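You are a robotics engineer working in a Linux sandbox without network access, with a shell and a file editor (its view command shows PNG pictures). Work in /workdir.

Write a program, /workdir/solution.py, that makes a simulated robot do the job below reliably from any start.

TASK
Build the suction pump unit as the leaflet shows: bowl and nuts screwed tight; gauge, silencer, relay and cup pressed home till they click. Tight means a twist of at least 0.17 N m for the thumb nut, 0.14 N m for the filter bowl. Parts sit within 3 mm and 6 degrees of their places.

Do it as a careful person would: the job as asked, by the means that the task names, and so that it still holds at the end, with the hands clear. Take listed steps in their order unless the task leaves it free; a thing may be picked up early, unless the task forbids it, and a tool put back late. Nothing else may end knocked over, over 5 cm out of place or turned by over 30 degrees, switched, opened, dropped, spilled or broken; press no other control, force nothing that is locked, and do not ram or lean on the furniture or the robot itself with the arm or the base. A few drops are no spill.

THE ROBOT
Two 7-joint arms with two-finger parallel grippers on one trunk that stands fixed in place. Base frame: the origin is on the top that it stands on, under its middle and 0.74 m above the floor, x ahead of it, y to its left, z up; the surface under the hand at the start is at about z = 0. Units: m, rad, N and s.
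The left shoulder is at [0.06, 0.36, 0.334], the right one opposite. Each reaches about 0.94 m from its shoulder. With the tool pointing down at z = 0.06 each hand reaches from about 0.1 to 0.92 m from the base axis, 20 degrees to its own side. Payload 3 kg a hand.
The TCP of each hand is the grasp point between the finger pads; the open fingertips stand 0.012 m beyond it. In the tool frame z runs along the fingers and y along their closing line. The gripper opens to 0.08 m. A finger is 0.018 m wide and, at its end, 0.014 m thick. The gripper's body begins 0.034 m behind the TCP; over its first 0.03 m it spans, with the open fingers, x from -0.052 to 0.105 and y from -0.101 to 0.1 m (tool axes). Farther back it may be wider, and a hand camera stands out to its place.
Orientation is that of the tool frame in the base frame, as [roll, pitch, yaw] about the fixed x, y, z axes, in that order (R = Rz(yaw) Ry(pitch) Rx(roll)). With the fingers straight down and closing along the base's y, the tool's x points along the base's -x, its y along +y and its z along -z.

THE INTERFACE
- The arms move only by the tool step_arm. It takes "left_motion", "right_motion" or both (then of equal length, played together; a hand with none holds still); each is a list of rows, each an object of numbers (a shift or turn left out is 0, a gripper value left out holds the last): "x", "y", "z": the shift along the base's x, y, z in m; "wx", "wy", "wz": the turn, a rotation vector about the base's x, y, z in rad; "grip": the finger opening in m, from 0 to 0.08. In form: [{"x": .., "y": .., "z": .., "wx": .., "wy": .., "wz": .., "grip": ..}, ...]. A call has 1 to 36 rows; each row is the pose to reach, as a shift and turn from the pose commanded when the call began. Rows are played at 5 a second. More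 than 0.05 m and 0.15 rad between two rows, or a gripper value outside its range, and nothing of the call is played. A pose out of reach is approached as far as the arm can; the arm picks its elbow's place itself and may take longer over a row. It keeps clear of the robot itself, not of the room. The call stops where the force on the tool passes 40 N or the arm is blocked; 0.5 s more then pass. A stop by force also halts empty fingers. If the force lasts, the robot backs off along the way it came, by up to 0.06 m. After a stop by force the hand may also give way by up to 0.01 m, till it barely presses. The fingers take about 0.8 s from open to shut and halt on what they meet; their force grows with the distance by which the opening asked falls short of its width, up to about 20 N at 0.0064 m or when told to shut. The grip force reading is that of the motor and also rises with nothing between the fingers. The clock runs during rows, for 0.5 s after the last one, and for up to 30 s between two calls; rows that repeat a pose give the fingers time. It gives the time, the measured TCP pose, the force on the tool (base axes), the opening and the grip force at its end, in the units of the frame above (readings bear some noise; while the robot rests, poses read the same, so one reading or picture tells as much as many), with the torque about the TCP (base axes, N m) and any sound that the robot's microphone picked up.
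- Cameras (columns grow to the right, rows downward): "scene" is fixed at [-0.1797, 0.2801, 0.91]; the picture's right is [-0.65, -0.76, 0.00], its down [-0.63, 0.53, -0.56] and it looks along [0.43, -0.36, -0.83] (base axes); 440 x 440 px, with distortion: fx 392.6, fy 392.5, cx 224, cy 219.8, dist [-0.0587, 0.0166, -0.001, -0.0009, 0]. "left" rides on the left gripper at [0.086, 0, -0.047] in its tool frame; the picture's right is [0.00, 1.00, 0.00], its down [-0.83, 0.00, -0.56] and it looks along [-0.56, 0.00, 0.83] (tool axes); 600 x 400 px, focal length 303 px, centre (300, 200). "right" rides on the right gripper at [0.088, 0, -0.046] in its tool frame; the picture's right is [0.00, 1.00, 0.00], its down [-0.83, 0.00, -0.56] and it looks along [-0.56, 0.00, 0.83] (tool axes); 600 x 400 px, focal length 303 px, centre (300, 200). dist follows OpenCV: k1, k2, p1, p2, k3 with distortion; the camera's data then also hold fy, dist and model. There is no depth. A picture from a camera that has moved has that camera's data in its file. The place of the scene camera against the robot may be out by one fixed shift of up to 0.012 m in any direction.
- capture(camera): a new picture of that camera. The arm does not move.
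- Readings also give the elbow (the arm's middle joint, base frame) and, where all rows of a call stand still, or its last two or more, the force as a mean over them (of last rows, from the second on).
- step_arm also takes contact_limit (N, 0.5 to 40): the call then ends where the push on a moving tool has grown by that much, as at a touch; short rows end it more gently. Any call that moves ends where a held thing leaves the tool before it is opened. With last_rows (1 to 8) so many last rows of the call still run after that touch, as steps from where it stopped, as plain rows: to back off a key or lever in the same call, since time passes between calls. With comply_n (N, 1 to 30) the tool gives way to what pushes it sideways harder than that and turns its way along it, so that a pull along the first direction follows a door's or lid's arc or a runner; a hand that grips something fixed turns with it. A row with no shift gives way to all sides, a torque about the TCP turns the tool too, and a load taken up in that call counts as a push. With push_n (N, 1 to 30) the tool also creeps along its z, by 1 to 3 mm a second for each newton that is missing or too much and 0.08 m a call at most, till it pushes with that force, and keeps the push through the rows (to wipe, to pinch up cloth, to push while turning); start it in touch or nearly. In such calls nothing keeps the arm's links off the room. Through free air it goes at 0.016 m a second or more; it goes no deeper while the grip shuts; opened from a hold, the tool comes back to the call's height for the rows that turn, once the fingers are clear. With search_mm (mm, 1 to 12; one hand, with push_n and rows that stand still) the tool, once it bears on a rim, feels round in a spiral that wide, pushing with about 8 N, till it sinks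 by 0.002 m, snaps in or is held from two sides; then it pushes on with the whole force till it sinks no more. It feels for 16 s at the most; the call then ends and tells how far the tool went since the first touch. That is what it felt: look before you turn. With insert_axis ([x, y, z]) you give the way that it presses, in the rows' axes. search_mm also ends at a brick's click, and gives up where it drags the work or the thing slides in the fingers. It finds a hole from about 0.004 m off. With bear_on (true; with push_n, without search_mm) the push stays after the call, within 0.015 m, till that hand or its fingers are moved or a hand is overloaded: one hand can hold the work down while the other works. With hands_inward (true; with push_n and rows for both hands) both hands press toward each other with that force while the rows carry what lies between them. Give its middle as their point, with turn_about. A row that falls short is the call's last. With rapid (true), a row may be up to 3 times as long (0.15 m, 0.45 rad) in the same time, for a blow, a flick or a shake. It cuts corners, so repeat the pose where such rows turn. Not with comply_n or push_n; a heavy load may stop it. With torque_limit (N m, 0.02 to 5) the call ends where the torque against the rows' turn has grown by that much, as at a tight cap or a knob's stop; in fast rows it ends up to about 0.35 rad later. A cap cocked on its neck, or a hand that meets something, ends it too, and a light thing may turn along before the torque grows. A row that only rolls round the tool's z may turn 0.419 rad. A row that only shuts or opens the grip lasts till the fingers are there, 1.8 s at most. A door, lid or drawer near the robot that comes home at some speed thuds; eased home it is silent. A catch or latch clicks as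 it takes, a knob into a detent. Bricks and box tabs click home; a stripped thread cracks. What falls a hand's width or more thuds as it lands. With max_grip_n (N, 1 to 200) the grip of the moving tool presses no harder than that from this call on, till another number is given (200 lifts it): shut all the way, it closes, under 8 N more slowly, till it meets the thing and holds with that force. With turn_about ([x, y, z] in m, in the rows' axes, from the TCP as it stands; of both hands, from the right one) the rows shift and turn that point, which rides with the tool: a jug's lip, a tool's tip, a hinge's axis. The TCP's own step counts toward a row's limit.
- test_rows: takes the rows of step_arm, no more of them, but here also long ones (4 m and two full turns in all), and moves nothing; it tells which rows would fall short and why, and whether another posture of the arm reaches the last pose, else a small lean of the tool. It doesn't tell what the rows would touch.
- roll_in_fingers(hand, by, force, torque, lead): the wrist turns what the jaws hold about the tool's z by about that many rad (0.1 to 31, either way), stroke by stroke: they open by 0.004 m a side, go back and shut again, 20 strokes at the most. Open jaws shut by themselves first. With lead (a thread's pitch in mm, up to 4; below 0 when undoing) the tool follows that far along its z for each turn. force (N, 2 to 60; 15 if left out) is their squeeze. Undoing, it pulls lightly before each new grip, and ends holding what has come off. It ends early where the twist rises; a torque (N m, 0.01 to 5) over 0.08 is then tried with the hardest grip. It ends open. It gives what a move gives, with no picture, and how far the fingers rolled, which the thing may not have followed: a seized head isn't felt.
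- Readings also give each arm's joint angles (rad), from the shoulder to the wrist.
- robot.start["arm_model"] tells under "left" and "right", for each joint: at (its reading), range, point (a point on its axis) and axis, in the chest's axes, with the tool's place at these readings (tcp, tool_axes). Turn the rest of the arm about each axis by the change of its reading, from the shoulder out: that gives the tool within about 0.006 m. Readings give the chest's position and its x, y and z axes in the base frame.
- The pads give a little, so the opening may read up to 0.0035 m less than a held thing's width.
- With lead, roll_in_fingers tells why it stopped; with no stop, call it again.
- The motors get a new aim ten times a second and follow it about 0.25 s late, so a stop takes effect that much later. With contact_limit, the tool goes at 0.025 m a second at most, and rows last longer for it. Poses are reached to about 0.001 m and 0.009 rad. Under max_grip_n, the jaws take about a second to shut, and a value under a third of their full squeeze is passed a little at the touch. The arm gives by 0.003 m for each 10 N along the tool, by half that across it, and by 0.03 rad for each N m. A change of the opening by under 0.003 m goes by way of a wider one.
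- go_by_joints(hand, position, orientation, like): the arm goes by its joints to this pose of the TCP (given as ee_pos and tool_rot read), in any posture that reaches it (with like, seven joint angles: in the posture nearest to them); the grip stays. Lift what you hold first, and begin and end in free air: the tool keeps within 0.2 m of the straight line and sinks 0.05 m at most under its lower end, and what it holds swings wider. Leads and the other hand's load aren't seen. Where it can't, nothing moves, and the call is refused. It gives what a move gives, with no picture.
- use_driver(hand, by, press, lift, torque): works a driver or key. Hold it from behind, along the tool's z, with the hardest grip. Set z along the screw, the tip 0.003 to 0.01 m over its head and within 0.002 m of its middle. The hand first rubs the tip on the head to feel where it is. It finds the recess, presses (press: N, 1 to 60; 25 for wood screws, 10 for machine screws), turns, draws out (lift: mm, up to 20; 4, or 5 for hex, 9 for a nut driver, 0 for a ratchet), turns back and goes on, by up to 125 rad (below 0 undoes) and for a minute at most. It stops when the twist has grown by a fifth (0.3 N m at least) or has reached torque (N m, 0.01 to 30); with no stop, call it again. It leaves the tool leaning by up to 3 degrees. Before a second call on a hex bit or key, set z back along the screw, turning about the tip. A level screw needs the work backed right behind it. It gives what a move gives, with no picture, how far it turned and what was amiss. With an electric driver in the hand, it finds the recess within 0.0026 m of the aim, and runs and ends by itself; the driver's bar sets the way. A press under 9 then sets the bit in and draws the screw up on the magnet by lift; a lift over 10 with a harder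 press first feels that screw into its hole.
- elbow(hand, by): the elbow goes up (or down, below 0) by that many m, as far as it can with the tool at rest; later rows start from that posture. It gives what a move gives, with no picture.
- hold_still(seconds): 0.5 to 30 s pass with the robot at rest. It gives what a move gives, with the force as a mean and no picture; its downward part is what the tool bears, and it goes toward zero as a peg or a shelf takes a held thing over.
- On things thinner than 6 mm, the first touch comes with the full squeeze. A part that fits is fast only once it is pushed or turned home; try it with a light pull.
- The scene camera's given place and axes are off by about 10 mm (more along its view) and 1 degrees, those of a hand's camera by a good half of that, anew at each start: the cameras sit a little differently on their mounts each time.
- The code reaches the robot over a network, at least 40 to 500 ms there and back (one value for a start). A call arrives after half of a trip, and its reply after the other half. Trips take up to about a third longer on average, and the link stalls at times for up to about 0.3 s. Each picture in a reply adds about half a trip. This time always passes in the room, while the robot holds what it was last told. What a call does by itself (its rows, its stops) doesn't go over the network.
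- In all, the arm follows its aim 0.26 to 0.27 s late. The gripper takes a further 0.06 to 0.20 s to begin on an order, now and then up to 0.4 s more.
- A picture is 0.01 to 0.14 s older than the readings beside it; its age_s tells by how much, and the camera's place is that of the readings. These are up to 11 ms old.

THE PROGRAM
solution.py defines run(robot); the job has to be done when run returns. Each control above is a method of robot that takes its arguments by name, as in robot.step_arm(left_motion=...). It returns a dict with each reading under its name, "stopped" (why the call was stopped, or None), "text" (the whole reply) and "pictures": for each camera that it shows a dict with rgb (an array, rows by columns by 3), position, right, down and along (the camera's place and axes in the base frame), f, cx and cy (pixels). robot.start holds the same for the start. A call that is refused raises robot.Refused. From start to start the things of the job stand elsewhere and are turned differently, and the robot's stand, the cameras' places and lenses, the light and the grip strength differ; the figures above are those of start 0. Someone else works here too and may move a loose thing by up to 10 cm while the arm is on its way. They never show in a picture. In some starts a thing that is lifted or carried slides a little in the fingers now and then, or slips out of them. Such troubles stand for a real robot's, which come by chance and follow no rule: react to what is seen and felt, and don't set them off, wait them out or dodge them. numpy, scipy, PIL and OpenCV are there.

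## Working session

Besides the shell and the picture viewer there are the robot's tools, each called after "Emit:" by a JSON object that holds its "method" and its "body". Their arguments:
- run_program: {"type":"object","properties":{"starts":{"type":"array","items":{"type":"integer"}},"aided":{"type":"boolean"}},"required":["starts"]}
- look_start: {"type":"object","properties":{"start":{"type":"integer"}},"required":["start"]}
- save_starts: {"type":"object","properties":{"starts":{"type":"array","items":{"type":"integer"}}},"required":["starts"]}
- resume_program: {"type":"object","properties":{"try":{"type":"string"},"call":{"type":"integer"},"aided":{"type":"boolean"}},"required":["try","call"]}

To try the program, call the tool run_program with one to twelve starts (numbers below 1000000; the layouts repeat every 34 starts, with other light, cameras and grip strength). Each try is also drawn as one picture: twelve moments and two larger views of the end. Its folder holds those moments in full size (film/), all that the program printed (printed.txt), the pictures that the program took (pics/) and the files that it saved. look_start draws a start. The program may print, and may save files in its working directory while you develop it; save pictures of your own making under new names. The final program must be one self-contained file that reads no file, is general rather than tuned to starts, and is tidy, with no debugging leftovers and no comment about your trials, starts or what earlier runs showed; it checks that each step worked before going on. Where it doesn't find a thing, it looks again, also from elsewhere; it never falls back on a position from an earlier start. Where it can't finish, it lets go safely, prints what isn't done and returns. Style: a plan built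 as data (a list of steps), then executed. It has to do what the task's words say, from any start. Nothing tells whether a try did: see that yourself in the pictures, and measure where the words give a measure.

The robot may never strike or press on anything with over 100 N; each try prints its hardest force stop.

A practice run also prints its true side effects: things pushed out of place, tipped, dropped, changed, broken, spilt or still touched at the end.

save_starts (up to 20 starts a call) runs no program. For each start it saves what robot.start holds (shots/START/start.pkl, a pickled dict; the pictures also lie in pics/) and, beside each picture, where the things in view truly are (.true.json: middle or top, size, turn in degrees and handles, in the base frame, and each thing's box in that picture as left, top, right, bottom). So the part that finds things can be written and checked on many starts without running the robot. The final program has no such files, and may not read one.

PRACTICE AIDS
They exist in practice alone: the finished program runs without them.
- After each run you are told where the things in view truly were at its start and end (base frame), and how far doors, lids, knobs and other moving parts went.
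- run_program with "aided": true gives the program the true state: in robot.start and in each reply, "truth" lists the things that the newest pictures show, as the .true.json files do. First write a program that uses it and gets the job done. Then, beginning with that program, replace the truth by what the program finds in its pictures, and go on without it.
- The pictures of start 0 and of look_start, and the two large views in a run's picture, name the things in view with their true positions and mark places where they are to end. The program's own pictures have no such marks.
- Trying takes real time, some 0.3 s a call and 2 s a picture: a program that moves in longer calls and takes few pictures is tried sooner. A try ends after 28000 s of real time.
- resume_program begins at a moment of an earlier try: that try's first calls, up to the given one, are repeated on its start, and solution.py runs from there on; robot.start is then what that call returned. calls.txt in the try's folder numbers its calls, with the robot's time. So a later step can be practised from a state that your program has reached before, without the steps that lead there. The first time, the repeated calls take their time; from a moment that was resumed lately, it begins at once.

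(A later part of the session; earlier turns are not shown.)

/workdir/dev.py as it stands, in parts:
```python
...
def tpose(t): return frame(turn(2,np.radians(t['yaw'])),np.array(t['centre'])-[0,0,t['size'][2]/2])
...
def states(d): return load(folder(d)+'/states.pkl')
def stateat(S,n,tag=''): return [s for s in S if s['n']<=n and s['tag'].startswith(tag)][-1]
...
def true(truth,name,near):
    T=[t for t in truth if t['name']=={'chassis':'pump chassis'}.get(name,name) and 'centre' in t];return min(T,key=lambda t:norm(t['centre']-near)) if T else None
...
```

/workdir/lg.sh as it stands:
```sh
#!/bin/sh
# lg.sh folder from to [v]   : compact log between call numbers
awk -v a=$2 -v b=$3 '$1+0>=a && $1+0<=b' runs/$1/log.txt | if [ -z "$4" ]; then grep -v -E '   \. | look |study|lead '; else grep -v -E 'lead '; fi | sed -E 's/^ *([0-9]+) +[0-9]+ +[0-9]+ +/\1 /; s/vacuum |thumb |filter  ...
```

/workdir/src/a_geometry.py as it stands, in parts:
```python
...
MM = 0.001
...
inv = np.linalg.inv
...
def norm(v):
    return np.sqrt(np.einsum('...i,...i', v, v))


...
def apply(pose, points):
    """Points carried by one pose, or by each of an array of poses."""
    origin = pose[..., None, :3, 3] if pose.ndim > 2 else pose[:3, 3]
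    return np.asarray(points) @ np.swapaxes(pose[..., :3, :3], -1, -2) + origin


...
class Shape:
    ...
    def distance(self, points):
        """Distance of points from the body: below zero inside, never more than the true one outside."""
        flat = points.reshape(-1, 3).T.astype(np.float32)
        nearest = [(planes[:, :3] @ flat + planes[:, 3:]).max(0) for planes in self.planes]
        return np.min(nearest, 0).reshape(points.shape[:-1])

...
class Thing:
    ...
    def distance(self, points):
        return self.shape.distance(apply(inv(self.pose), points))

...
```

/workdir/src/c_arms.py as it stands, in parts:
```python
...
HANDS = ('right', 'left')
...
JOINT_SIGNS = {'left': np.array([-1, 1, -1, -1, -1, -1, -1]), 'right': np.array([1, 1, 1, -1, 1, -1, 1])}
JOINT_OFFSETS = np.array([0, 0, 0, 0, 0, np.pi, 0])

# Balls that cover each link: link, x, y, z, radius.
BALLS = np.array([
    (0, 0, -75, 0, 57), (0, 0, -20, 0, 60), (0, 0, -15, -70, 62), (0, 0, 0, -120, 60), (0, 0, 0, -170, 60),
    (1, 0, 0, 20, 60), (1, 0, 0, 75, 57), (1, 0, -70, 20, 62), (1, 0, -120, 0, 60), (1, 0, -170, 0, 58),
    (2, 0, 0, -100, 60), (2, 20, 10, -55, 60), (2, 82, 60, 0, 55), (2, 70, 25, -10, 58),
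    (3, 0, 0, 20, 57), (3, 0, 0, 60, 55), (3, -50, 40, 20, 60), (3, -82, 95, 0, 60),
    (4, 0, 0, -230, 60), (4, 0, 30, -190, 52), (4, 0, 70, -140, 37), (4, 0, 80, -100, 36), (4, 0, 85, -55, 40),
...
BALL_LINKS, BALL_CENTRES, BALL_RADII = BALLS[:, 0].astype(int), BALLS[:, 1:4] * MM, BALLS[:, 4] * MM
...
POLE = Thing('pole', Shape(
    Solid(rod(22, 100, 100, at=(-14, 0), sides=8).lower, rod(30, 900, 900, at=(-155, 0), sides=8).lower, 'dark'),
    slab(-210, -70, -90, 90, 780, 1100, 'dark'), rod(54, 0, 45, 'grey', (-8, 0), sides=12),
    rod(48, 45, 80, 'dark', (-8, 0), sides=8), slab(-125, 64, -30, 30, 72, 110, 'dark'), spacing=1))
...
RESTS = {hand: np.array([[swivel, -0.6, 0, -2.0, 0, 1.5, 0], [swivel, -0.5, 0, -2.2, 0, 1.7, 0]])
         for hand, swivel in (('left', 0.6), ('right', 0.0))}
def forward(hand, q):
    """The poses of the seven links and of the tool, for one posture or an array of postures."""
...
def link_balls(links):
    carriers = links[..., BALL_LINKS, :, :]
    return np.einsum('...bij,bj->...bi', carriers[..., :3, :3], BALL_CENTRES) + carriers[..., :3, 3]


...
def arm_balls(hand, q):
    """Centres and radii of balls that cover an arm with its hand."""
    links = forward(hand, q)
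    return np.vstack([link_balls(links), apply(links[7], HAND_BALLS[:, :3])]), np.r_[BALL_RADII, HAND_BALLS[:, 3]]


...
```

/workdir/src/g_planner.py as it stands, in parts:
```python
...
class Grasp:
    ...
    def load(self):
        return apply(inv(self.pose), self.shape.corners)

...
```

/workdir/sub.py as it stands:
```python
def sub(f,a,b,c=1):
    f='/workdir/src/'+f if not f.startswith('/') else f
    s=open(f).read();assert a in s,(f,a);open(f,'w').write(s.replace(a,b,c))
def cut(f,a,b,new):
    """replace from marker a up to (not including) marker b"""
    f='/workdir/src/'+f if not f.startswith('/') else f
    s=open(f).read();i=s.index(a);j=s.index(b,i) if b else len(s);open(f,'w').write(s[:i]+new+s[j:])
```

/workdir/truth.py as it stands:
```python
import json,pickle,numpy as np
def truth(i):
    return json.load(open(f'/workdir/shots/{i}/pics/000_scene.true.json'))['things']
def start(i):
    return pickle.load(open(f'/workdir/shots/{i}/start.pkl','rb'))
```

```bash
cd /workdir; grep -E '^ 86 |^107 ' runs/029_start229/log.txt | cut -c1-420; echo; awk '$1>=996 && $1<=1016' runs/029_start226/log.txt | cut -c1-260;  echo; awk '$1>=303 && $1<=308' runs/029_start225/log.txt | cut -c1-400; awk '$1>=848 && $1<=858' runs/029_start225/log.txt | cut -c1-400
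```

```text
 86  159  18       . l rows9 [-0.4 0.4 -25.9] lim4 > [90.5 -142.9 40.5] F [-0.  0.  0.] o57.0 g0 STOP stopped in row 2 (left hand): the arm was blocked (arm near the robot's body); the commanded pose is now the m  
 86  159  18   !! pick  the hand met something on its way down
107  201  20       . l rows9 [-1.5 -0.8 -25.1] lim4 > [91.9 -143.3 36.6] F [-1.  1.  0.] o57.0 g0 STOP stopped in row 3 (left hand): the arm was blocked (arm near the robot's body); the commanded pose is now the m  
107  201  20   !! pick  the hand met something on its way down

997 2317 170       . r rows2 [2.7 -8.4 -28.7] lim8 > [484.5 -404.2 395.1] F [-0. -0. -0.] o34.4 g0   
997 2317 170    REFUSED go_by_joints was refused: it found no way there; nothing moved [-0.44 -0.13  0.28  2.08  0.07  1.59 -1.4 ]
999 2320 170       . r rows2 [1.7 -6.2 -28.4] lim8 > [486.9 -410.8 366.7] F [-1.  0.  0.] o34.4 g0   
999 2320 170    REFUSED go_by_joints was refused: it found no way there; nothing moved [-0.87  0.34  0.56  2.16  0.14  1.54 -2.8 ]
999 2320 170    REFUSED go_by_joints was refused: it found no way there; nothing moved [-0.65  0.1   0.42  2.12  0.11  1.57 -2.1 ]
999 2320 170    REFUSED go_by_joints was refused: it found no way there; nothing moved [-0.55 -0.02  0.35  2.1   0.09  1.58 -1.75]
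999 2320 170    REFUSED go_by_joints was refused: it found no way there; nothing moved [-0.49 -0.07  0.32  2.09  0.08  1.59 -1.57]
1001 2323 170       . r rows2 [-2.0 -6.3 -27.8] lim8 > [484.4 -416.8 338.9] F [ 0.  1. -0.] o34.4 g0   
1001 2323 170    REFUSED go_by_joints was refused: it found no way there; nothing moved [-0.55 -0.02  0.35  2.1   0.09  1.58 -1.75]
1003 2325 170       . r rows2 [-2.6 -6.1 -27.1] lim8 > [481.3 -423.4 310.9] F [ 1. -1. -0.] o34.4 g0   
1003 2325 170    REFUSED go_by_joints was refused: it found no way there; nothing moved [-0.65  0.1   0.42  2.12  0.11  1.57 -2.1 ]
1003 2325 170    REFUSED go_by_joints was refused: it found no way there; nothing moved [-0.6   0.04  0.39  2.11  0.1   1.57 -1.92]
1005 2327 170       . r rows2 [-4.1 -4.2 -25.0] lim8 > [477.5 -425.9 285.3] F [-0.  0. -0.] o34.4 g0  ['the right upper arm leant on something, up to 5 N'] 
1005 2327 170    REFUSED go_by_joints was refused: it found no way there; nothing moved [-0.65  0.1   0.42  2.12  0.11  1.57 -2.1 ]
1007 2330 170       . r rows2 [-6.2 -5.1 -24.1] lim8 > [472.4 -430.7 261.5] F [-0.  0.  0.] o34.4 g0  ['the right upper arm leant on something, up to 14 N'] 
1007 2330 170    REFUSED go_by_joints was refused: it found no way there; nothing moved [-0.87  0.34  0.56  2.16  0.14  1.54 -2.8 ]
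1007 2330 170    REFUSED go_by_joints was refused: it found no way there; nothing moved [-0.76  0.22  0.49  2.14  0.13  1.56 -2.45]
1007 2330 170    REFUSED go_by_joints was refused: it found no way there; nothing moved [-0.71  0.16  0.46  2.13  0.12  1.56 -2.27]
1007 2330 170    REFUSED go_by_joints was refused: it found no way there; nothing moved [-0.87  0.34  0.56  2.16  0.14  1.54 -2.8 ]
1007 2330 170    REFUSED go_by_joints was refused: it found no way there; nothing moved [-0.6   0.22  0.33  2.14  0.14  1.56 -2.46]
1007 2330 170    REFUSED go_by_joints was refused: it found no way there; nothing moved [-0.46  0.16  0.21  2.12  0.14  1.57 -2.29]
1009 2333 170       . r rows2 [-8.4 -2.9 -26.6] lim8 > [465.4 -433.0 234.9] F [-0.  0.  0.] o34.4 g0  ['the right upper arm leant on something, up to 21 N'] 
1009 2333 170    REFUSED go_by_joints was refused: it found no way there; nothing moved [-0.6   0.22  0.33  2.14  0.14  1.56 -2.46]
1011 2335 170       . r rows2 [-9.8 -1.6 -23.3] lim8 > [454.6 -436.3 213.1] F [-0. -1. -0.] o34.4 g0  ['the right upper arm leant on something, up to 27 N'] 
1011 2335 170    REFUSED go_by_joints was refused: it found no way there; nothing moved [-0.87  0.34  0.56  2.16  0.14  1.54 -2.8 ]
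1011 2335 170    REFUSED go_by_joints was refused: it found no way there; nothing moved [-0.73  0.28  0.44  2.15  0.14  1.55 -2.63]
1012 2337 170       . r go_by_joints > [440.9 -429.9 177.9] F [-0.  1.  0.] o34.4 g0  ['the right upper arm leant on something, up to 12 N'] 
1013 2337 170    look [ 0.306 -0.325  0.121] 0.21 1 (right) array = view#1013
1015 2343 170    regard (view#1015, view#1013) = 0.004977
1015 2343 170      in hand was <relay [306 -324 121] t0 y87 err[0.0 -0.4 -1.2]> now <relay [306 -326 125] t2 y88 err[-0.2 -1.6 2.7]>
1015 2343 171    refit_chassis (view#1015, view#1013) (<relay [306 -326 125] t2 y88 err[-0.2 -1.6 2.7]>) = 0.0001547
1015 2343 171   = False
1015 2343 171   best hold left g2/29.6/w25 = (l:g2/29.6/w25 t2 c1.0)
1015 2343 171   insert relay l:g2/29.6/w25 t2 c1.0

303  756  55        . l rows3 [-49.5 -0.1 -0.3] lim8 > [218.7 -416.8 120.6] F [1. 1. 0.] o36.0 g0  ['left hand out of reach, approached as far as the arm can: row 2 (row 2: the arm would meet the other arm; short by 0.008 m and 0.0 rad)'] 
306  763  55        . l rows3 [-50.2 0.2 -0.2] lim8 > [222.1 -413.1 104.3] F [-0. -1.  0.] o36.0 g0 STOP stopped in row 1 (right hand): the arm was blocked; the commanded pose is now the measured one ['the left forearm leant on something, up to 32 N'] 
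308  768  55        . l rows3 [-49.7 -0.5 0.1] lim8 > [218.0 -417.3 120.9] F [ 0.  1. -0.] o36.0 g0  ['left hand out of reach, approached as far as the arm can: row 2 (row 2: the arm would meet the other arm; short by 0.008 m and 0.0 rad)'] 
851 2181 174    regard (view#851, view#847) = 0.0008277
851 2181 174      in hand was <relay [353 -566 121] t0 y0 err[1.0 0.2 -0.4]> now <relay [353 -566 121] t1 y0 err[1.0 0.3 0.3]>
851 2181 174    refit_chassis (view#851, view#847) (<relay [353 -566 121] t1 y0 err[1.0 0.3 0.3]>) = 0.0002907
852 2186 174       . r rows4 [0.1 0.1 -75.3] lim5 > [352.4 -565.8 59.3] F [-0. -0. -0.] o25.1 g43   
853 2189 174       . r rows9 [0.5 0.1 -13.5] lim4 > [353.3 -565.3 50.5] F [-0. -0.  1.] o25.1 g43 STOP stopped in row 9 (right hand): the force on the tool passed its limit at 40 N (the readings are from after the  
854 2190 174       . r rows12 [0.0 0.0 -11.7] lim10 > [353.2 -565.2 49.5] F [-1. -1. -3.] o25.1 g43 STOP stopped in row 3 (right hand): the force on the tool changed by as much as was asked; the commanded pose now l ['heard: snap'] 
855 2192 174       . r grip 32.4 > [353.6 -565.4 50.3] F [ 0. -0.  0.] o32.2 g0   
856 2196 174       . r rows5 [-0.0 0.0 84.9] lim10 > [353.3 -565.1 134.9] F [ 1. -0.  0.] o32.2 g0   
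856 2196 174    measure relay right
```

```bash
cd /workdir; ls runs/029_start225 | head -20; sed -n '303,308p' runs/029_start225/calls.txt | cut -c1-400; awk '$1>=293 && $1<=318' runs/029_start225/log.txt | cut -c1-200 | head -40;  awk '$1>=985 && $1<=997' runs/029_start226/log.txt | cut -c1-200 | head -30; sed -n 70,90p dev.py | cut -c1-260
```

```text
calls.txt
film
film.png
log.txt
pics
printed.txt
shots.pkl
solution.py
states.pkl
303 755.9 s step_arm
304 758.0 s go_by_joints
305 760.1 s go_by_joints
306 762.8 s step_arm
307 764.3 s go_by_joints
308 768.0 s step_arm
293  724  49     look [ 0.193 -0.415  0.012] 0.16 0.58 None = view#293
293  724  49     study vacuum pump = (0.1618, <vacuum pump [246 -371 33] t90 y-91 err[-105.9 49.3 -17.6] T0>)
293  724  49     study vacuum gauge = (0.0973, <vacuum gauge [267 -352 29] t23 y-19 err[-186.8 64.1 8.4] T0>)
293  724  50     study thumb nut = (0.7575, <thumb nut [193 -415 7] t0 y6 err[0.4 -0.1 -0.5]>)
293  724  50     study suction cup = (0.6907, <suction cup [189 -478 14] t0 y3 err[-0.4 -0.3 0.0]>)
293  724  50    = (<thumb nut [193 -415 7] t0 y6 err[0.4 -0.1 -0.5]>)
293  724  50   = <thumb nut [193 -415 7] t0 y6 err[0.4 -0.1 -0.5]>
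293  724  52   best None = None
293  724  52   make_room <thumb nut [193 -415 7] t0 y6 err[0.4 -0.1 -0.5]> [352.3 -470.1 53.4]
293  724  55    snatching  = l:None t11 c2.5
293  724  55    pick <thumb nut [193 -415 7] t0 y6 err[0.4 -0.1 -0.5]> l:None t11 c2.5
295  737  55        . l grip 36.0 > [358.9 564.9 590.3] F [-1.  1.  1.] o36.0 g0   
301  751  55        . l rows3 [-50.2 -0.4 -0.4] lim8 > [217.4 -417.1 120.5] F [-1. -1. -0.] o36.0 g0  ['left hand out of reach, approached as far as the arm can: row 2 (row 2: the arm would meet the o
303  756  55        . l rows3 [-49.5 -0.1 -0.3] lim8 > [218.7 -416.8 120.6] F [1. 1. 0.] o36.0 g0  ['left hand out of reach, approached as far as the arm can: row 2 (row 2: the arm would meet the othe
306  763  55        . l rows3 [-50.2 0.2 -0.2] lim8 > [222.1 -413.1 104.3] F [-0. -1.  0.] o36.0 g0 STOP stopped in row 1 (right hand): the arm was blocked; the commanded pose is now the measured one 
308  768  55        . l rows3 [-49.7 -0.5 0.1] lim8 > [218.0 -417.3 120.9] F [ 0.  1. -0.] o36.0 g0  ['left hand out of reach, approached as far as the arm can: row 2 (row 2: the arm would meet the ot
310  772  55        . l rows3 [-50.5 0.7 -0.6] lim8 > [221.4 -416.8 120.2] F [ 0. -0.  0.] o36.0 g0  ['left hand out of reach, approached as far as the arm can: row 2 (row 2: the arm would meet the ot
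312  775  55        . l rows3 [-49.5 0.1 0.0] lim8 > [221.0 -416.6 120.8] F [0. 0. 1.] o36.0 g0  ['left hand out of reach, approached as far as the arm can: row 2 (row 2: the arm would meet the other 
315  783  55        . l rows3 [-50.3 -0.1 -0.1] lim8 > [206.4 -416.9 124.3] F [0. 1. 0.] o36.0 g0  ['left hand out of reach, approached as far as the arm can: row 3 (row 3: the arm would meet the othe
318  791  55        . l rows3 [-50.5 0.2 -0.8] lim8 > [205.8 -416.2 122.3] F [ 0.  0. -1.] o36.0 g0  ['left hand out of reach, approached as far as the arm can: row 3 (row 3: the arm would meet the ot
318  791  55     !! travel left ([-1.073  1.177 -0.594 -0.884  0.384  1.94   1.44 ], [-1.224  1.11  -0.271 -0.895  0.06   1.971  1.549], [-0.934  1.324 -1.    -0.854  0.805  1.841  1.325], [-1.31   1.
318  791  55    .. pick  the left arm found no way
318  791  55   .. make_room  the left arm found no way
318  791  55   find thumb nut
318  791  55    examine <thumb nut [193 -415 7] t0 y6 err[0.4 -0.1 -0.5]>
985 2293 170       . l rows10 [-14.1 -24.2 1.3] lim5 > [460.3 38.4 370.1] F [-0. -0. -0.] o34.2 g0   
986 2294 170       . l grip 0.0 > [461.1 38.4 369.7] F [ 1. -1. -1.] o25.0 g40   
986 2294 170    close_on left <relay [454 22 371] t91 y-25 err[-1.0 -0.9 0.2]> [461.9 37.4 370.8] 0.0254 = g0/33.5/w25
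987 2295 170       . r grip 34.7 > [459.5 30.1 370.3] F [-0. -0. -0.] o34.4 g0   
988 2300 170       . r rows6 [-52.1 -108.1 0.3] lim10 > [407.7 -78.0 368.7] F [ 0.  0. -0.] o34.4 g0   
990 2306 170   best hold left g0/33.5/w25 = (l:g0/33.5/w25 t0 c0.6)
990 2306 170   insert relay l:g0/33.5/w25 t0 c0.6
993 2310 170    REFUSED go_by_joints was refused: it found no way there; nothing moved [-0.87  0.34  0.56  2.16  0.14  1.54 -2.8 ]
993 2310 170    REFUSED go_by_joints was refused: it found no way there; nothing moved [-0.44 -0.13  0.28  2.08  0.07  1.59 -1.4 ]
994 2313 170    REFUSED go_by_joints was refused: it found no way there; nothing moved [-0.44 -0.13  0.28  2.08  0.07  1.59 -1.4 ]
995 2315 170    REFUSED go_by_joints was refused: it found no way there; nothing moved [-0.44 -0.13  0.28  2.08  0.07  1.59 -1.4 ]
995 2315 170    REFUSED go_by_joints was refused: it found no way there; nothing moved [-0.38 -0.19  0.25  2.07  0.06  1.6  -1.22]
997 2317 170       . r rows2 [2.7 -8.4 -28.7] lim8 > [484.5 -404.2 395.1] F [-0. -0. -0.] o34.4 g0   
997 2317 170    REFUSED go_by_joints was refused: it found no way there; nothing moved [-0.44 -0.13  0.28  2.08  0.07  1.59 -1.4 ]
def true(truth,name,near):
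    T=[t for t in truth if t['name']=={'chassis':'pump chassis'}.get(name,name) and 'centre' in t];return min(T,key=lambda t:norm(t['centre']-near)) if T else None
def exam(i):
    """layout i (0..33): folder"""
    return os.path.basename(glob.glob(f'/workdir/keep/0[12][890]_start{i+34}')[0])
def bench_of(i):
    b=restore(load('/workdir/data/layouts.pkl')[i]);b.shunned={h:[] for h in HANDS};return b
def desc(m):
    g=m.grasp;s='%d/%.0f'%(round(np.degrees(g.slant)),g.pose[2,3]*1e3)
    if isinstance(m,Meeting): return f'pass>{s}({m.cost:.1f})'
    return f"{m.hand[0].upper()}{s} t{np.degrees(angle_between(m.tools[0][:3,2],-UP)):.0f}({m.cost:.1f})"
def cases24(tag,count=None):
    for d,s,raw in load('/workdir/data/c24.pkl'):
        if s['tag'].startswith(tag) and (count is None or len(raw)==count):
            b=restore(s);vs=[]
            for p,h,tool,o,truth in raw:
                vs.append(View(p,b.cameras[h],tool,o,b.holder() if b.held and b.held.hand!=h else ()));vs[-1].truth=truth
            yield d,s,b,vs
def fitter_of(b):
    f=Fitter.__new__(Fitter);f.bench,f.body=b,b.body;f.exits={};return f
```

```bash
cd /workdir; cat > t95.py <<'E'
from dev import *
def pair(ql,qr):
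    a,ra=arm_balls('left',ql);b,rb=arm_balls('right',qr);D=norm(a[:,None]-b)-ra[:,None]-rb;i,j=np.unravel_index(D.argmin(),D.shape)
    L=list(BALL_LINKS)+[7]*9
    return '%.0f L%d(%d) R%d(%d)'%(D.min()*1e3,L[i],i,L[j],j),(a[i]*1e3).round(),(b[j]*1e3).round()
def J(s,h): return np.array(s['reading'][h+'_joint angles'])*JOINT_SIGNS[h]+JOINT_OFFSETS
S=states('029_start226');s=stateat(S,1015);ql=J(s,'left');print(ql,J(s,'right'))
for like in ([-0.44,-0.13,0.28,2.08,0.07,1.59,-1.4],[-0.55,-0.02,0.35,2.1,0.09,1.58,-1.75],[-0.65,0.1,0.42,2.12,0.11,1.57,-2.1],[-0.76,0.22,0.49,2.14,0.13,1.56,-2.45],[-0.87,0.34,0.56,2.16,0.14,1.54,-2.8]):
    q=np.array(like)*JOINT_SIGNS['right']+JOINT_OFFSETS;print(pair(ql,q))
print(pair(ql,RESTS['right'][0]))
print(225)
S=states('029_start225');s=stateat(S,318);qr=J(s,'right');print(qr,J(s,'left'),pair(J(s,'left'),qr))
for q in ([-1.073,1.177,-0.594,-0.884,0.384,1.94,1.44],[-1.224,1.11,-0.271,-0.895,0.06,1.971,1.549],[-0.934,1.324,-1.,-0.854,0.805,1.841,1.325],[-1.457,1.166,0.252,-0.772,-0.503,1.843,1.756],[-0.869,1.475,-1.317,-0.823,1.082,1.741,1.305]): print(pair(np.array(q),qr))
print(206)
for q in ([-1.156,0.984,-0.34,-1.089,0.315,2.026,1.577],[-1.213,0.971,-0.245,-1.088,0.227,2.034,2.577],[-0.939,1.107,-0.759,-1.063,0.717,1.927,1.175]): print(pair(np.array(q),RESTS['right'][0]))
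S=states('029_start229')
for s in S:
    if 80<s['n']<175 and s['tag'].startswith('find'): q=J(s,'left');B=link_balls(forward('left',q));print(s['n'],q,(POLE.distance(B)-BALL_RADII).min(),pair(q,J(s,'right')))
print(forward('right',RESTS['right'][0])[[3,5,7],:3,3])
E
python3 t95.py; grep -h 'would meet\|TEST' runs/029_*/log.txt | sed -E 's/.*(row [0-9]+: [^;]*;).*/\1/' | sed -E 's/row [0-9]+//' | cut -c1-100| sort | uniq -c | sort -rn | head; grep -c REFUSED runs/029_*/log.txt | tr '\n' ' '
```

```text
[-1.162  0.777 -0.082 -1.419  0.072  2.196  0.367] [-0.017 -0.602  0.01  -2.002  0.01   1.501 -0.009]
('75 L7(32) R0(3)', array([ 232., -321.,  202.]), array([  60., -360.,  214.]))
('75 L7(32) R0(3)', array([ 232., -321.,  202.]), array([  60., -360.,  214.]))
('71 L5(25) R1(6)', array([ 275., -242.,  345.]), array([ 105., -300.,  334.]))
('62 L7(35) R7(40)', array([ 382., -329.,  202.]), array([ 487., -415.,  213.]))
('44 L7(35) R7(40)', array([ 382., -329.,  202.]), array([ 467., -409.,  182.]))
('75 L7(32) R0(3)', array([ 232., -321.,  202.]), array([  60., -360.,  214.]))
225
[-0.002 -0.599  0.002 -2.     0.002  1.5    0.   ] [-0.869  1.398 -1.162 -0.845  0.929  1.809  1.332] ('46 L7(32) R0(4)', array([ 205., -340.,  185.]), array([  60., -360.,  164.]))
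('30 L7(32) R0(4)', array([ 189., -342.,  184.]), array([  60., -360.,  164.]))
('29 L7(32) R0(4)', array([ 188., -342.,  184.]), array([  60., -360.,  164.]))
('30 L7(32) R0(4)', array([ 189., -342.,  185.]), array([  60., -360.,  164.]))
('35 L7(32) R0(4)', array([ 194., -345.,  187.]), array([  60., -360.,  164.]))
('33 L7(32) R0(4)', array([ 192., -342.,  185.]), array([  60., -360.,  164.]))
206
('40 L7(38) R0(3)', array([ 186., -398.,  202.]), array([  60., -360.,  214.]))
('30 L7(35) R0(3)', array([ 162., -443.,  203.]), array([  60., -360.,  214.]))
('39 L7(32) R0(3)', array([ 196., -324.,  203.]), array([  60., -360.,  214.]))
87 [-0.979  0.251 -0.459 -2.543  0.318  3.016 -0.026] 0.06703366446495056 ('93 L5(28) R1(6)', array([ 96., -92., 304.]), array([  60., -285.,  334.]))
108 [-0.948  0.253 -0.487 -2.543  0.302  3.015 -0.002] 0.06816080319881439 ('93 L5(28) R1(6)', array([ 99., -93., 305.]), array([  60., -285.,  334.]))
129 [-0.986  0.251 -0.454 -2.539  0.307  3.015 -0.019] 0.06723475563526153 ('92 L5(28) R1(6)', array([ 96., -94., 305.]), array([  60., -285.,  334.]))
149 [-0.977  0.246 -0.463 -2.545  0.298  3.015 -0.012] 0.06643878030776977 ('93 L5(28) R1(6)', array([ 96., -92., 306.]), array([  60., -285.,  334.]))
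170 [-0.977  0.25  -0.461 -2.534  0.302  3.009 -0.009] 0.06912638354301452 ('90 L5(28) R1(6)', array([ 98., -96., 307.]), array([  60., -285.,  334.]))
[[-0.05  -0.36   0.641]
 [ 0.314 -0.36   0.788]
 [ 0.422 -0.36   0.591]]
     41 : the arm would meet the other arm;
      1 : the arm would meet the robot's body;
runs/029_start206/log.txt:44 runs/029_start216/log.txt:105 runs/029_start217/log.txt:6 runs/029_start219/log.txt:32 runs/029_start220/log.txt:4 runs/029_start221/log.txt:5 runs/029_start225/log.txt:26 runs/029_start226/log.txt:110 runs/029_start227/log.txt:77 runs/029_start229/log.txt:19 runs/029_start231/log.txt:4 runs/029_start232/log.txt:17 
```

```bash
cd /workdir; ls runs/029_start226/film; python3 -c "
import cv2,glob
F=sorted(glob.glob('runs/029_start226/film/*'));print([cv2.imread(f).shape for f in F[-3:]])"; cat dry_all.out
```

```text
00_0s.png
01_50s.png
02_115s.png
03_216s.png
04_358s.png
05_556s.png
06_810s.png
07_999s.png
08_1234s.png
09_1606s.png
10_1981s.png
11_2387s.png
[(400, 640, 3), (400, 640, 3), (400, 640, 3)]
```

View /workdir/runs/029_start226/film.png

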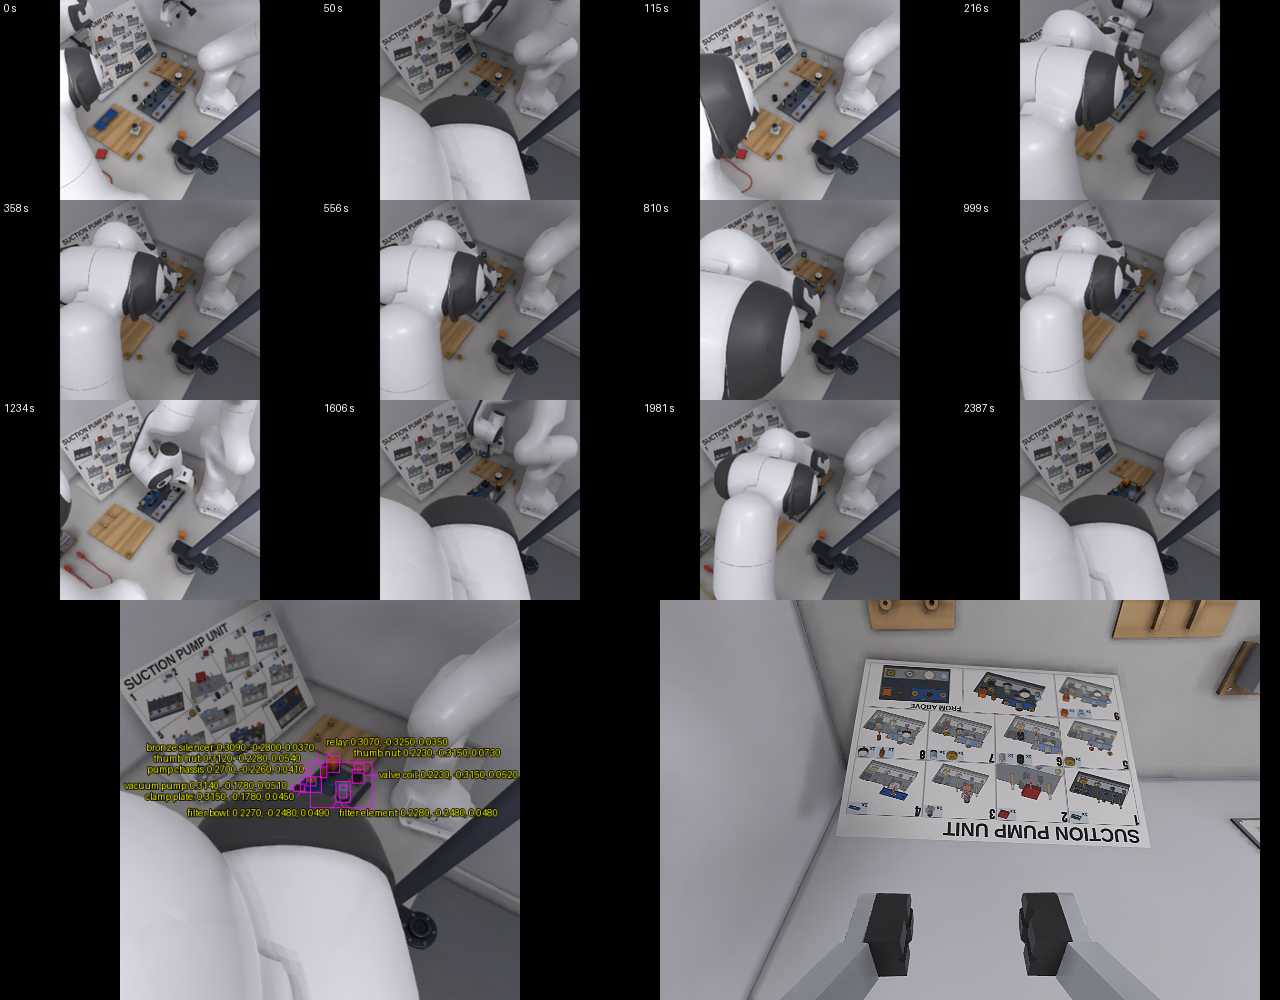

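```bash
cd /workdir; cat > t96.py <<'E'
from dev import *
def J(s,h): return np.array(s['reading'][h+'_joint angles'])*JOINT_SIGNS[h]+JOINT_OFFSETS
def balls(h,q,mirror):
    L=forward(h,q);C=BALL_CENTRES.copy()
    if mirror:
        for k,ax in ((0,1),(1,2),(2,1),(3,2),(4,1),(5,2)): C[BALL_LINKS==k,ax]*=-1
    return np.einsum('bij,bj->bi',L[BALL_LINKS,:3,:3],C)+L[BALL_LINKS,:3,3]
def pair(ql,qr):
    out=[]
    for m in (0,1):
        a,b=balls('left',ql,m),balls('right',qr,0);D=norm(a[:,None]-b)-BALL_RADII[:,None]-BALL_RADII;i,j=np.unravel_index(D.argmin(),D.shape)
        out.append('%.0f L%d(%d) R%d(%d)'%(D.min()*1e3,BALL_LINKS[i],i,BALL_LINKS[j],j))
    return out
S=states('029_start226');s=stateat(S,1015);ql=J(s,'left')
for like in ([-0.44,-0.13,0.28,2.08,0.07,1.59,-1.4],[-0.55,-0.02,0.35,2.1,0.09,1.58,-1.75],[-0.65,0.1,0.42,2.12,0.11,1.57,-2.1],[-0.76,0.22,0.49,2.14,0.13,1.56,-2.45],[-0.87,0.34,0.56,2.16,0.14,1.54,-2.8]):
    print(pair(ql,np.array(like)*JOINT_SIGNS['right']+JOINT_OFFSETS))
qr=RESTS['right'][0];print(pair(ql,qr),225)
for q in ([-1.073,1.177,-0.594,-0.884,0.384,1.94,1.44],[-1.224,1.11,-0.271,-0.895,0.06,1.971,1.549],[-0.934,1.324,-1.,-0.854,0.805,1.841,1.325],[-1.457,1.166,0.252,-0.772,-0.503,1.843,1.756],[-0.869,1.475,-1.317,-0.823,1.082,1.741,1.305],[-1.156,0.984,-0.34,-1.089,0.315,2.026,1.577],[-1.213,0.971,-0.245,-1.088,0.227,2.034,2.577],[-0.939,1.107,-0.759,-1.063,0.717,1.927,1.175]): print(pair(np.array(q),qr))
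q=np.array([-0.979,0.251,-0.459,-2.543,0.318,3.016,-0.026]);print(229,pair(q,qr),[(POLE.distance(balls('left',q,m))-BALL_RADII).min() for m in (0,1)])
st=TR.start(0);p=st['pictures']['scene'];im=cv2.resize(p['rgb'][...,::-1],None,fx=2,fy=2);ims=[]
for m in (0,1):
    I=im.copy()
    for h in HANDS:
        B=balls(h,np.array(st[h+'_joint angles'])*JOINT_SIGNS[h]+JOINT_OFFSETS,m and h=='left');X=(B-p['position'])@np.array([p['right'],p['down'],p['along']]).T
        for x,r,k in zip(X,BALL_RADII,BALL_LINKS):
            if x[2]>.1: cv2.circle(I,(int(2*(p['f']*x[0]/x[2]+p['cx'])),int(2*(p['f']*x[1]/x[2]+p['cy']))),int(2*p['f']*r/x[2]),[(255,0,0),(0,150,0),(0,0,255),(200,0,200),(0,200,200),(0,0,0),(255,128,0)][k],1)
    ims.append(I)
cv2.imwrite('pics/mir.png',np.hstack(ims))
E
python3 t96.py
```

```text
['81 L5(25) R1(6)', '7 L4(23) R1(6)']
['76 L5(25) R1(6)', '1 L4(23) R1(6)']
['71 L5(25) R1(6)', '-4 L4(23) R1(6)']
['65 L6(30) R1(6)', '-8 L4(23) R1(6)']
['60 L6(30) R1(6)', '-10 L4(23) R1(6)']
['101 L6(30) R0(2)', '37 L4(23) R1(6)'] 225
['48 L5(25) R1(5)', '-26 L4(23) R1(5)']
['38 L5(25) R1(5)', '-35 L4(23) R1(5)']
['53 L6(29) R0(2)', '-15 L4(23) R1(5)']
['36 L5(25) R1(5)', '-28 L4(23) R0(1)']
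['59 L6(29) R0(2)', '-0 L4(23) R1(5)']
['41 L5(25) R1(5)', '-33 L4(23) R1(5)']
['37 L5(25) R1(5)', '-37 L4(23) R1(5)']
['52 L6(29) R0(2)', '-20 L4(23) R1(6)']
229 ['93 L5(28) R1(6)', '93 L5(28) R1(6)'] [np.float64(0.06703366446495056), np.float64(0.0005728724896907761)]
```

View /workdir/pics/mir.png

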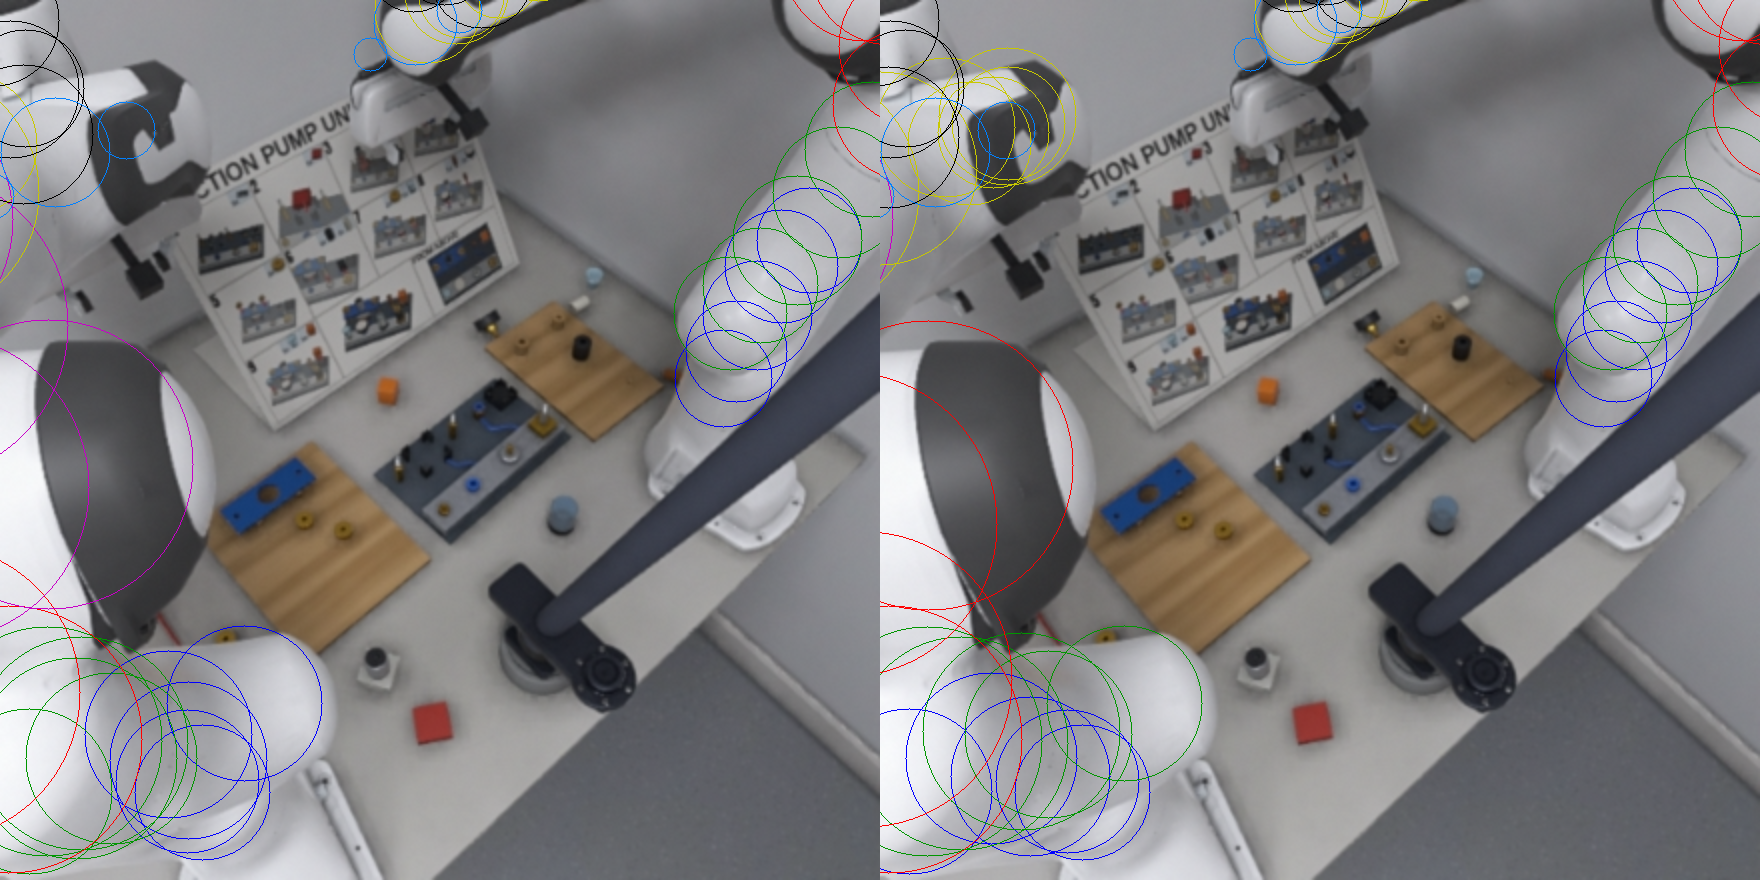

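```bash
cd /workdir; pkill -f 'seq 0 33'; pkill -f fake.py; kill $(pgrep -f snap1) 2>/dev/null; cat dry_all.out; grep -n 'link_balls\|BALL_CENTRES' src/*.py | cut -c1-150; W=210 ./lg.sh 029_start216 118 146 v | grep -v 'look\|study\|REFUSED'; W=210 ./lg.sh 029_start226 128 153 v | grep -v 'look\|study\|REFUSED'
```

```text
0 cpu60 sim1318 calls410 routes115/5(4s) room0 room9 !!9:hands have no room a room9 !!9:hands have no room a room9 !!9:hands have no room a FAILED
1 cpu39 sim712 calls219 routes59/1(1s) room5 !!5:hands have no room a room5 !!5:hands have no room a room5 !!5:hands have no room a FAILED
Terminated                 PYTHONPATH=$PYTHONPATH:/workdir nice -n 19 python3 fake.py $i
src/c_arms.py:23:BALL_LINKS, BALL_CENTRES, BALL_RADII = BALLS[:, 0].astype(int), BALLS[:, 1:4] * MM, BALLS[:, 4] * MM
src/c_arms.py:110:def link_balls(links):
src/c_arms.py:112:    return np.einsum('...bij,bj->...bi', carriers[..., :3, :3], BALL_CENTRES) + carriers[..., :3, 3]
src/c_arms.py:152:    return np.vstack([link_balls(links), apply(links[7], HAND_BALLS[:, :3])]), np.r_[BALL_RADII, HAND_BALLS[:, 3]]
src/c_arms.py:200:        balls = link_balls(links)
src/f_bench.py:190:        return behind_balls(eye, points, link_balls(forward(hand, q))[upper], BALL_RADII[upper])
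122 . l rows3 [0.4 -0.5 -59.9] lim6 > [379.5 29.2 50.7] F [ 0. -0.  1.] o62.8 g0   
123 . l rows8 [0.4 0.5 -23.7] lim4 > [379.9 29.6 28.8] F [-0. -0.  1.] o62.8 g0   
124 . l grip 0.0 > [379.9 29.6 28.8] F [-1. -0.  1.] o45.2 g42   
124 close_on left <plate [380 30 23] t1 y-90 err[-0.0 -0.3 -0.0]> [379.9 29.7 27.0] 0.0456 = g0/8.3/w46
125 . l rows5 [-0.0 0.0 83.0] lim10 > [378.7 29.6 110.2] F [-1.  0. -1.] o45.2 g42   
125 best hold left g0/8.3/w46 = (l:g0/8.3/w46 t0 c0.5)
125 insert plate l:g0/8.3/w46 t0 c0.5
131 regard (view#131, view#129) = 0.001018
131 in hand was <plate [306 -181 108] t0 y-91 err[-0.2 -0.6 0.7]> now <plate [306 -181 107] t0 y-91 err[-0.2 -0.7 -0.1]>
131 refit_chassis (view#131, view#129) (<plate [306 -181 107] t0 y-91 err[-0.2 -0.7 -0.1]>) = 0.0009578
132 . l rows2 [0.6 0.4 -21.4] lim5 > [306.7 -177.6 90.6] F [-0. -0. -0.] o45.2 g42   
133 . l rows29 [-0.3 -2.7 -42.1] lim4 > [306.3 -181.7 55.1] F [-0.  0.  1.] o45.2 g42 STOP row 28 (left hand): the force on the tool changed by as much as was asked
134 . l grip 52.6 > [306.3 -181.7 55.0] F [-1.  0.  0.] o52.1 g0   
135 . l rows3 [-0.0 0.0 58.3] lim10 > [307.6 -183.0 113.9] F [-1. -1. -1.] o52.1 g0   
135 measure plate left
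140 refit_chassis (view#136, view#140) = 0.0004209
140 examine <plate [306 -182 49] t0 y-91 err[0.2 -0.6 -0.3]>
144 = (<plate [306 -181 49] t1 y89 err[0.2 -0.1 -0.5]>)
144 !! measure  the plate does not sit on its site
144 .. insert  the plate does not sit on its site
144 find plate
144 examine <plate [384 34 7] t7 y91 err[78.0 215.0 -41.7] T0>
129 . l rows3 [-0.2 0.8 -59.5] lim6 > [429.9 29.1 52.8] F [-0. -0. -1.] o62.6 g0   
130 . l rows9 [-0.1 1.3 -25.5] lim4 > [428.9 31.7 26.3] F [-1.  0. -0.] o62.6 g0   
131 . l grip 0.0 > [428.9 31.6 26.6] F [-0.  0.  0.] o44.8 g39   
131 close_on left <plate [430 30 23] t0 y-90 err[-0.1 0.4 0.3]> [429.8 30.4 27.3] 0.0456 = g0/5.8/w46
132 . l rows5 [-0.0 0.0 85.1] lim10 > [430.5 31.8 111.8] F [ 1.  1. -1.] o44.9 g38   
132 best hold left g0/5.8/w46 = (l:g0/5.8/w46 t0 c1.0)
132 insert plate l:g0/5.8/w46 t0 c1.0
139 regard (view#139, view#137) = 0.002058
139 in hand was <plate [316 -179 107] t0 y-93 err[-0.7 0.7 0.2]> now <plate [316 -181 107] t1 y-93 err[-0.6 -0.9 -0.3]>
139 refit_chassis (view#139, view#137) (<plate [316 -181 107] t1 y-93 err[-0.6 -0.9 -0.3]>) = 0.0006932
140 . l rows2 [-0.1 1.4 -21.2] lim5 > [316.5 -176.9 89.5] F [ 0.  0. -0.] o44.9 g39   
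141 . l rows30 [-0.2 0.3 -43.8] lim4 > [316.8 -176.9 53.7] F [ 0. -1. -1.] o44.9 g39 STOP row 27 (left hand): the force on the tool changed by as much as was asked
142 . l grip 52.6 > [316.8 -176.8 53.7] F [0. 1. 0.] o52.9 g0   
143 . l rows3 [-0.0 0.0 57.1] lim10 > [315.5 -175.3 111.6] F [ 0.  0. -1.] o52.9 g0   
143 measure plate left
148 refit_chassis (view#144, view#148) = 0.0006471
148 examine <plate [317 -179 49] t1 y-93 err[-0.1 -0.7 0.3]>
152 = (<plate [317 -178 48] t1 y87 err[-0.3 -0.1 -0.6]>)
152 !! measure  the plate does not sit on its site
152 .. insert  the plate does not sit on its site
152 find plate
152 examine <plate [317 -178 48] t1 y87 err[-0.3 -0.1 -0.6]>
```

```bash
cd /workdir; python3 - <<'E'
from sub import *
sub('c_arms.py','''BALL_LINKS, BALL_CENTRES, BALL_RADII = BALLS[:, 0].astype(int), BALLS[:, 1:4] * MM, BALLS[:, 4] * MM
''','''BALL_LINKS, BALL_RADII = BALLS[:, 0].astype(int), BALLS[:, 4] * MM
BALL_CENTRES = {'right': BALLS[:, 1:4] * MM, 'left': BALLS[:, 1:4] * MM * np.array([(1, -1, 1), (1, 1, -1)])[BALL_LINKS % 2]}
''')
sub('c_arms.py','# Balls that cover each link: link, x, y, z, radius.','# Balls that cover each link of the right arm: link, x, y, z, radius. The left arm is its mirror image.')
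sub('c_arms.py','def link_balls(links):','def link_balls(hand, links):')
sub('c_arms.py',':3, :3], BALL_CENTRES)',':3, :3], BALL_CENTRES[hand])')
sub('c_arms.py','[link_balls(links), apply','[link_balls(hand, links), apply')
sub('c_arms.py','balls = link_balls(links)','balls = link_balls(self.hand, links)')
sub('f_bench.py','link_balls(forward(hand, q))','link_balls(hand, forward(hand, q))')
E
sed -i 's/link_balls(links)/link_balls(self.hand,links)/' t93.py
cat > t97.py <<'E'
from dev import *
for d in sorted(glob.glob('keep/02[5679]_*')):
    try: S=load(d+'/states.pkl')
    except Exception: continue
    for k,s in enumerate(S):
        if s['tag'].startswith('measure clamp') and k+1<len(S):
            T=S[k+1]['truth'];c=true(T,'chassis',0);p=true(T,'clamp plate',0);u=true(T,'vacuum pump',0)
            if not(c and p): continue
            C=tpose(c);o=(apply(inv(C),np.array(p['centre']))*1e3-[-50,42,0]).round(1);o2=u and (apply(inv(C),np.array(u['centre']))*1e3-[-50,42,0]).round(1)
            print(d[5:],o,'dyaw',p['yaw']-c['yaw'],'tilt',p['tilt'],'pump',o2)
E
python3 t97.py
```

```text
Traceback (most recent call last):
  File "/workdir/t97.py", line 7, in <module>
    T=S[k+1]['truth'];c=true(T,'chassis',0);p=true(T,'clamp plate',0);u=true(T,'vacuum pump',0)
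                        ~~~~^^^^^^^^^^^^^^^
  File "/workdir/dev.py", line 71, in true
    T=[t for t in truth if t['name']=={'chassis':'pump chassis'}.get(name,name) and 'centre' in t];return min(T,key=lambda t:norm(t['centre']-near)) if T else None
                                                                                                          ~~~^^^^^^^^^^^^^^^^^^^^^^^^^^^^^^^^^^^^^^^
  File "/workdir/dev.py", line 71, in <lambda>
    T=[t for t in truth if t['name']=={'chassis':'pump chassis'}.get(name,name) and 'centre' in t];return min(T,key=lambda t:norm(t['centre']-near)) if T else None
                                                                                                                                  ~~~~~~~~~~~^~~~~
TypeError: unsupported operand type(s) for -: 'list' and 'int'
```

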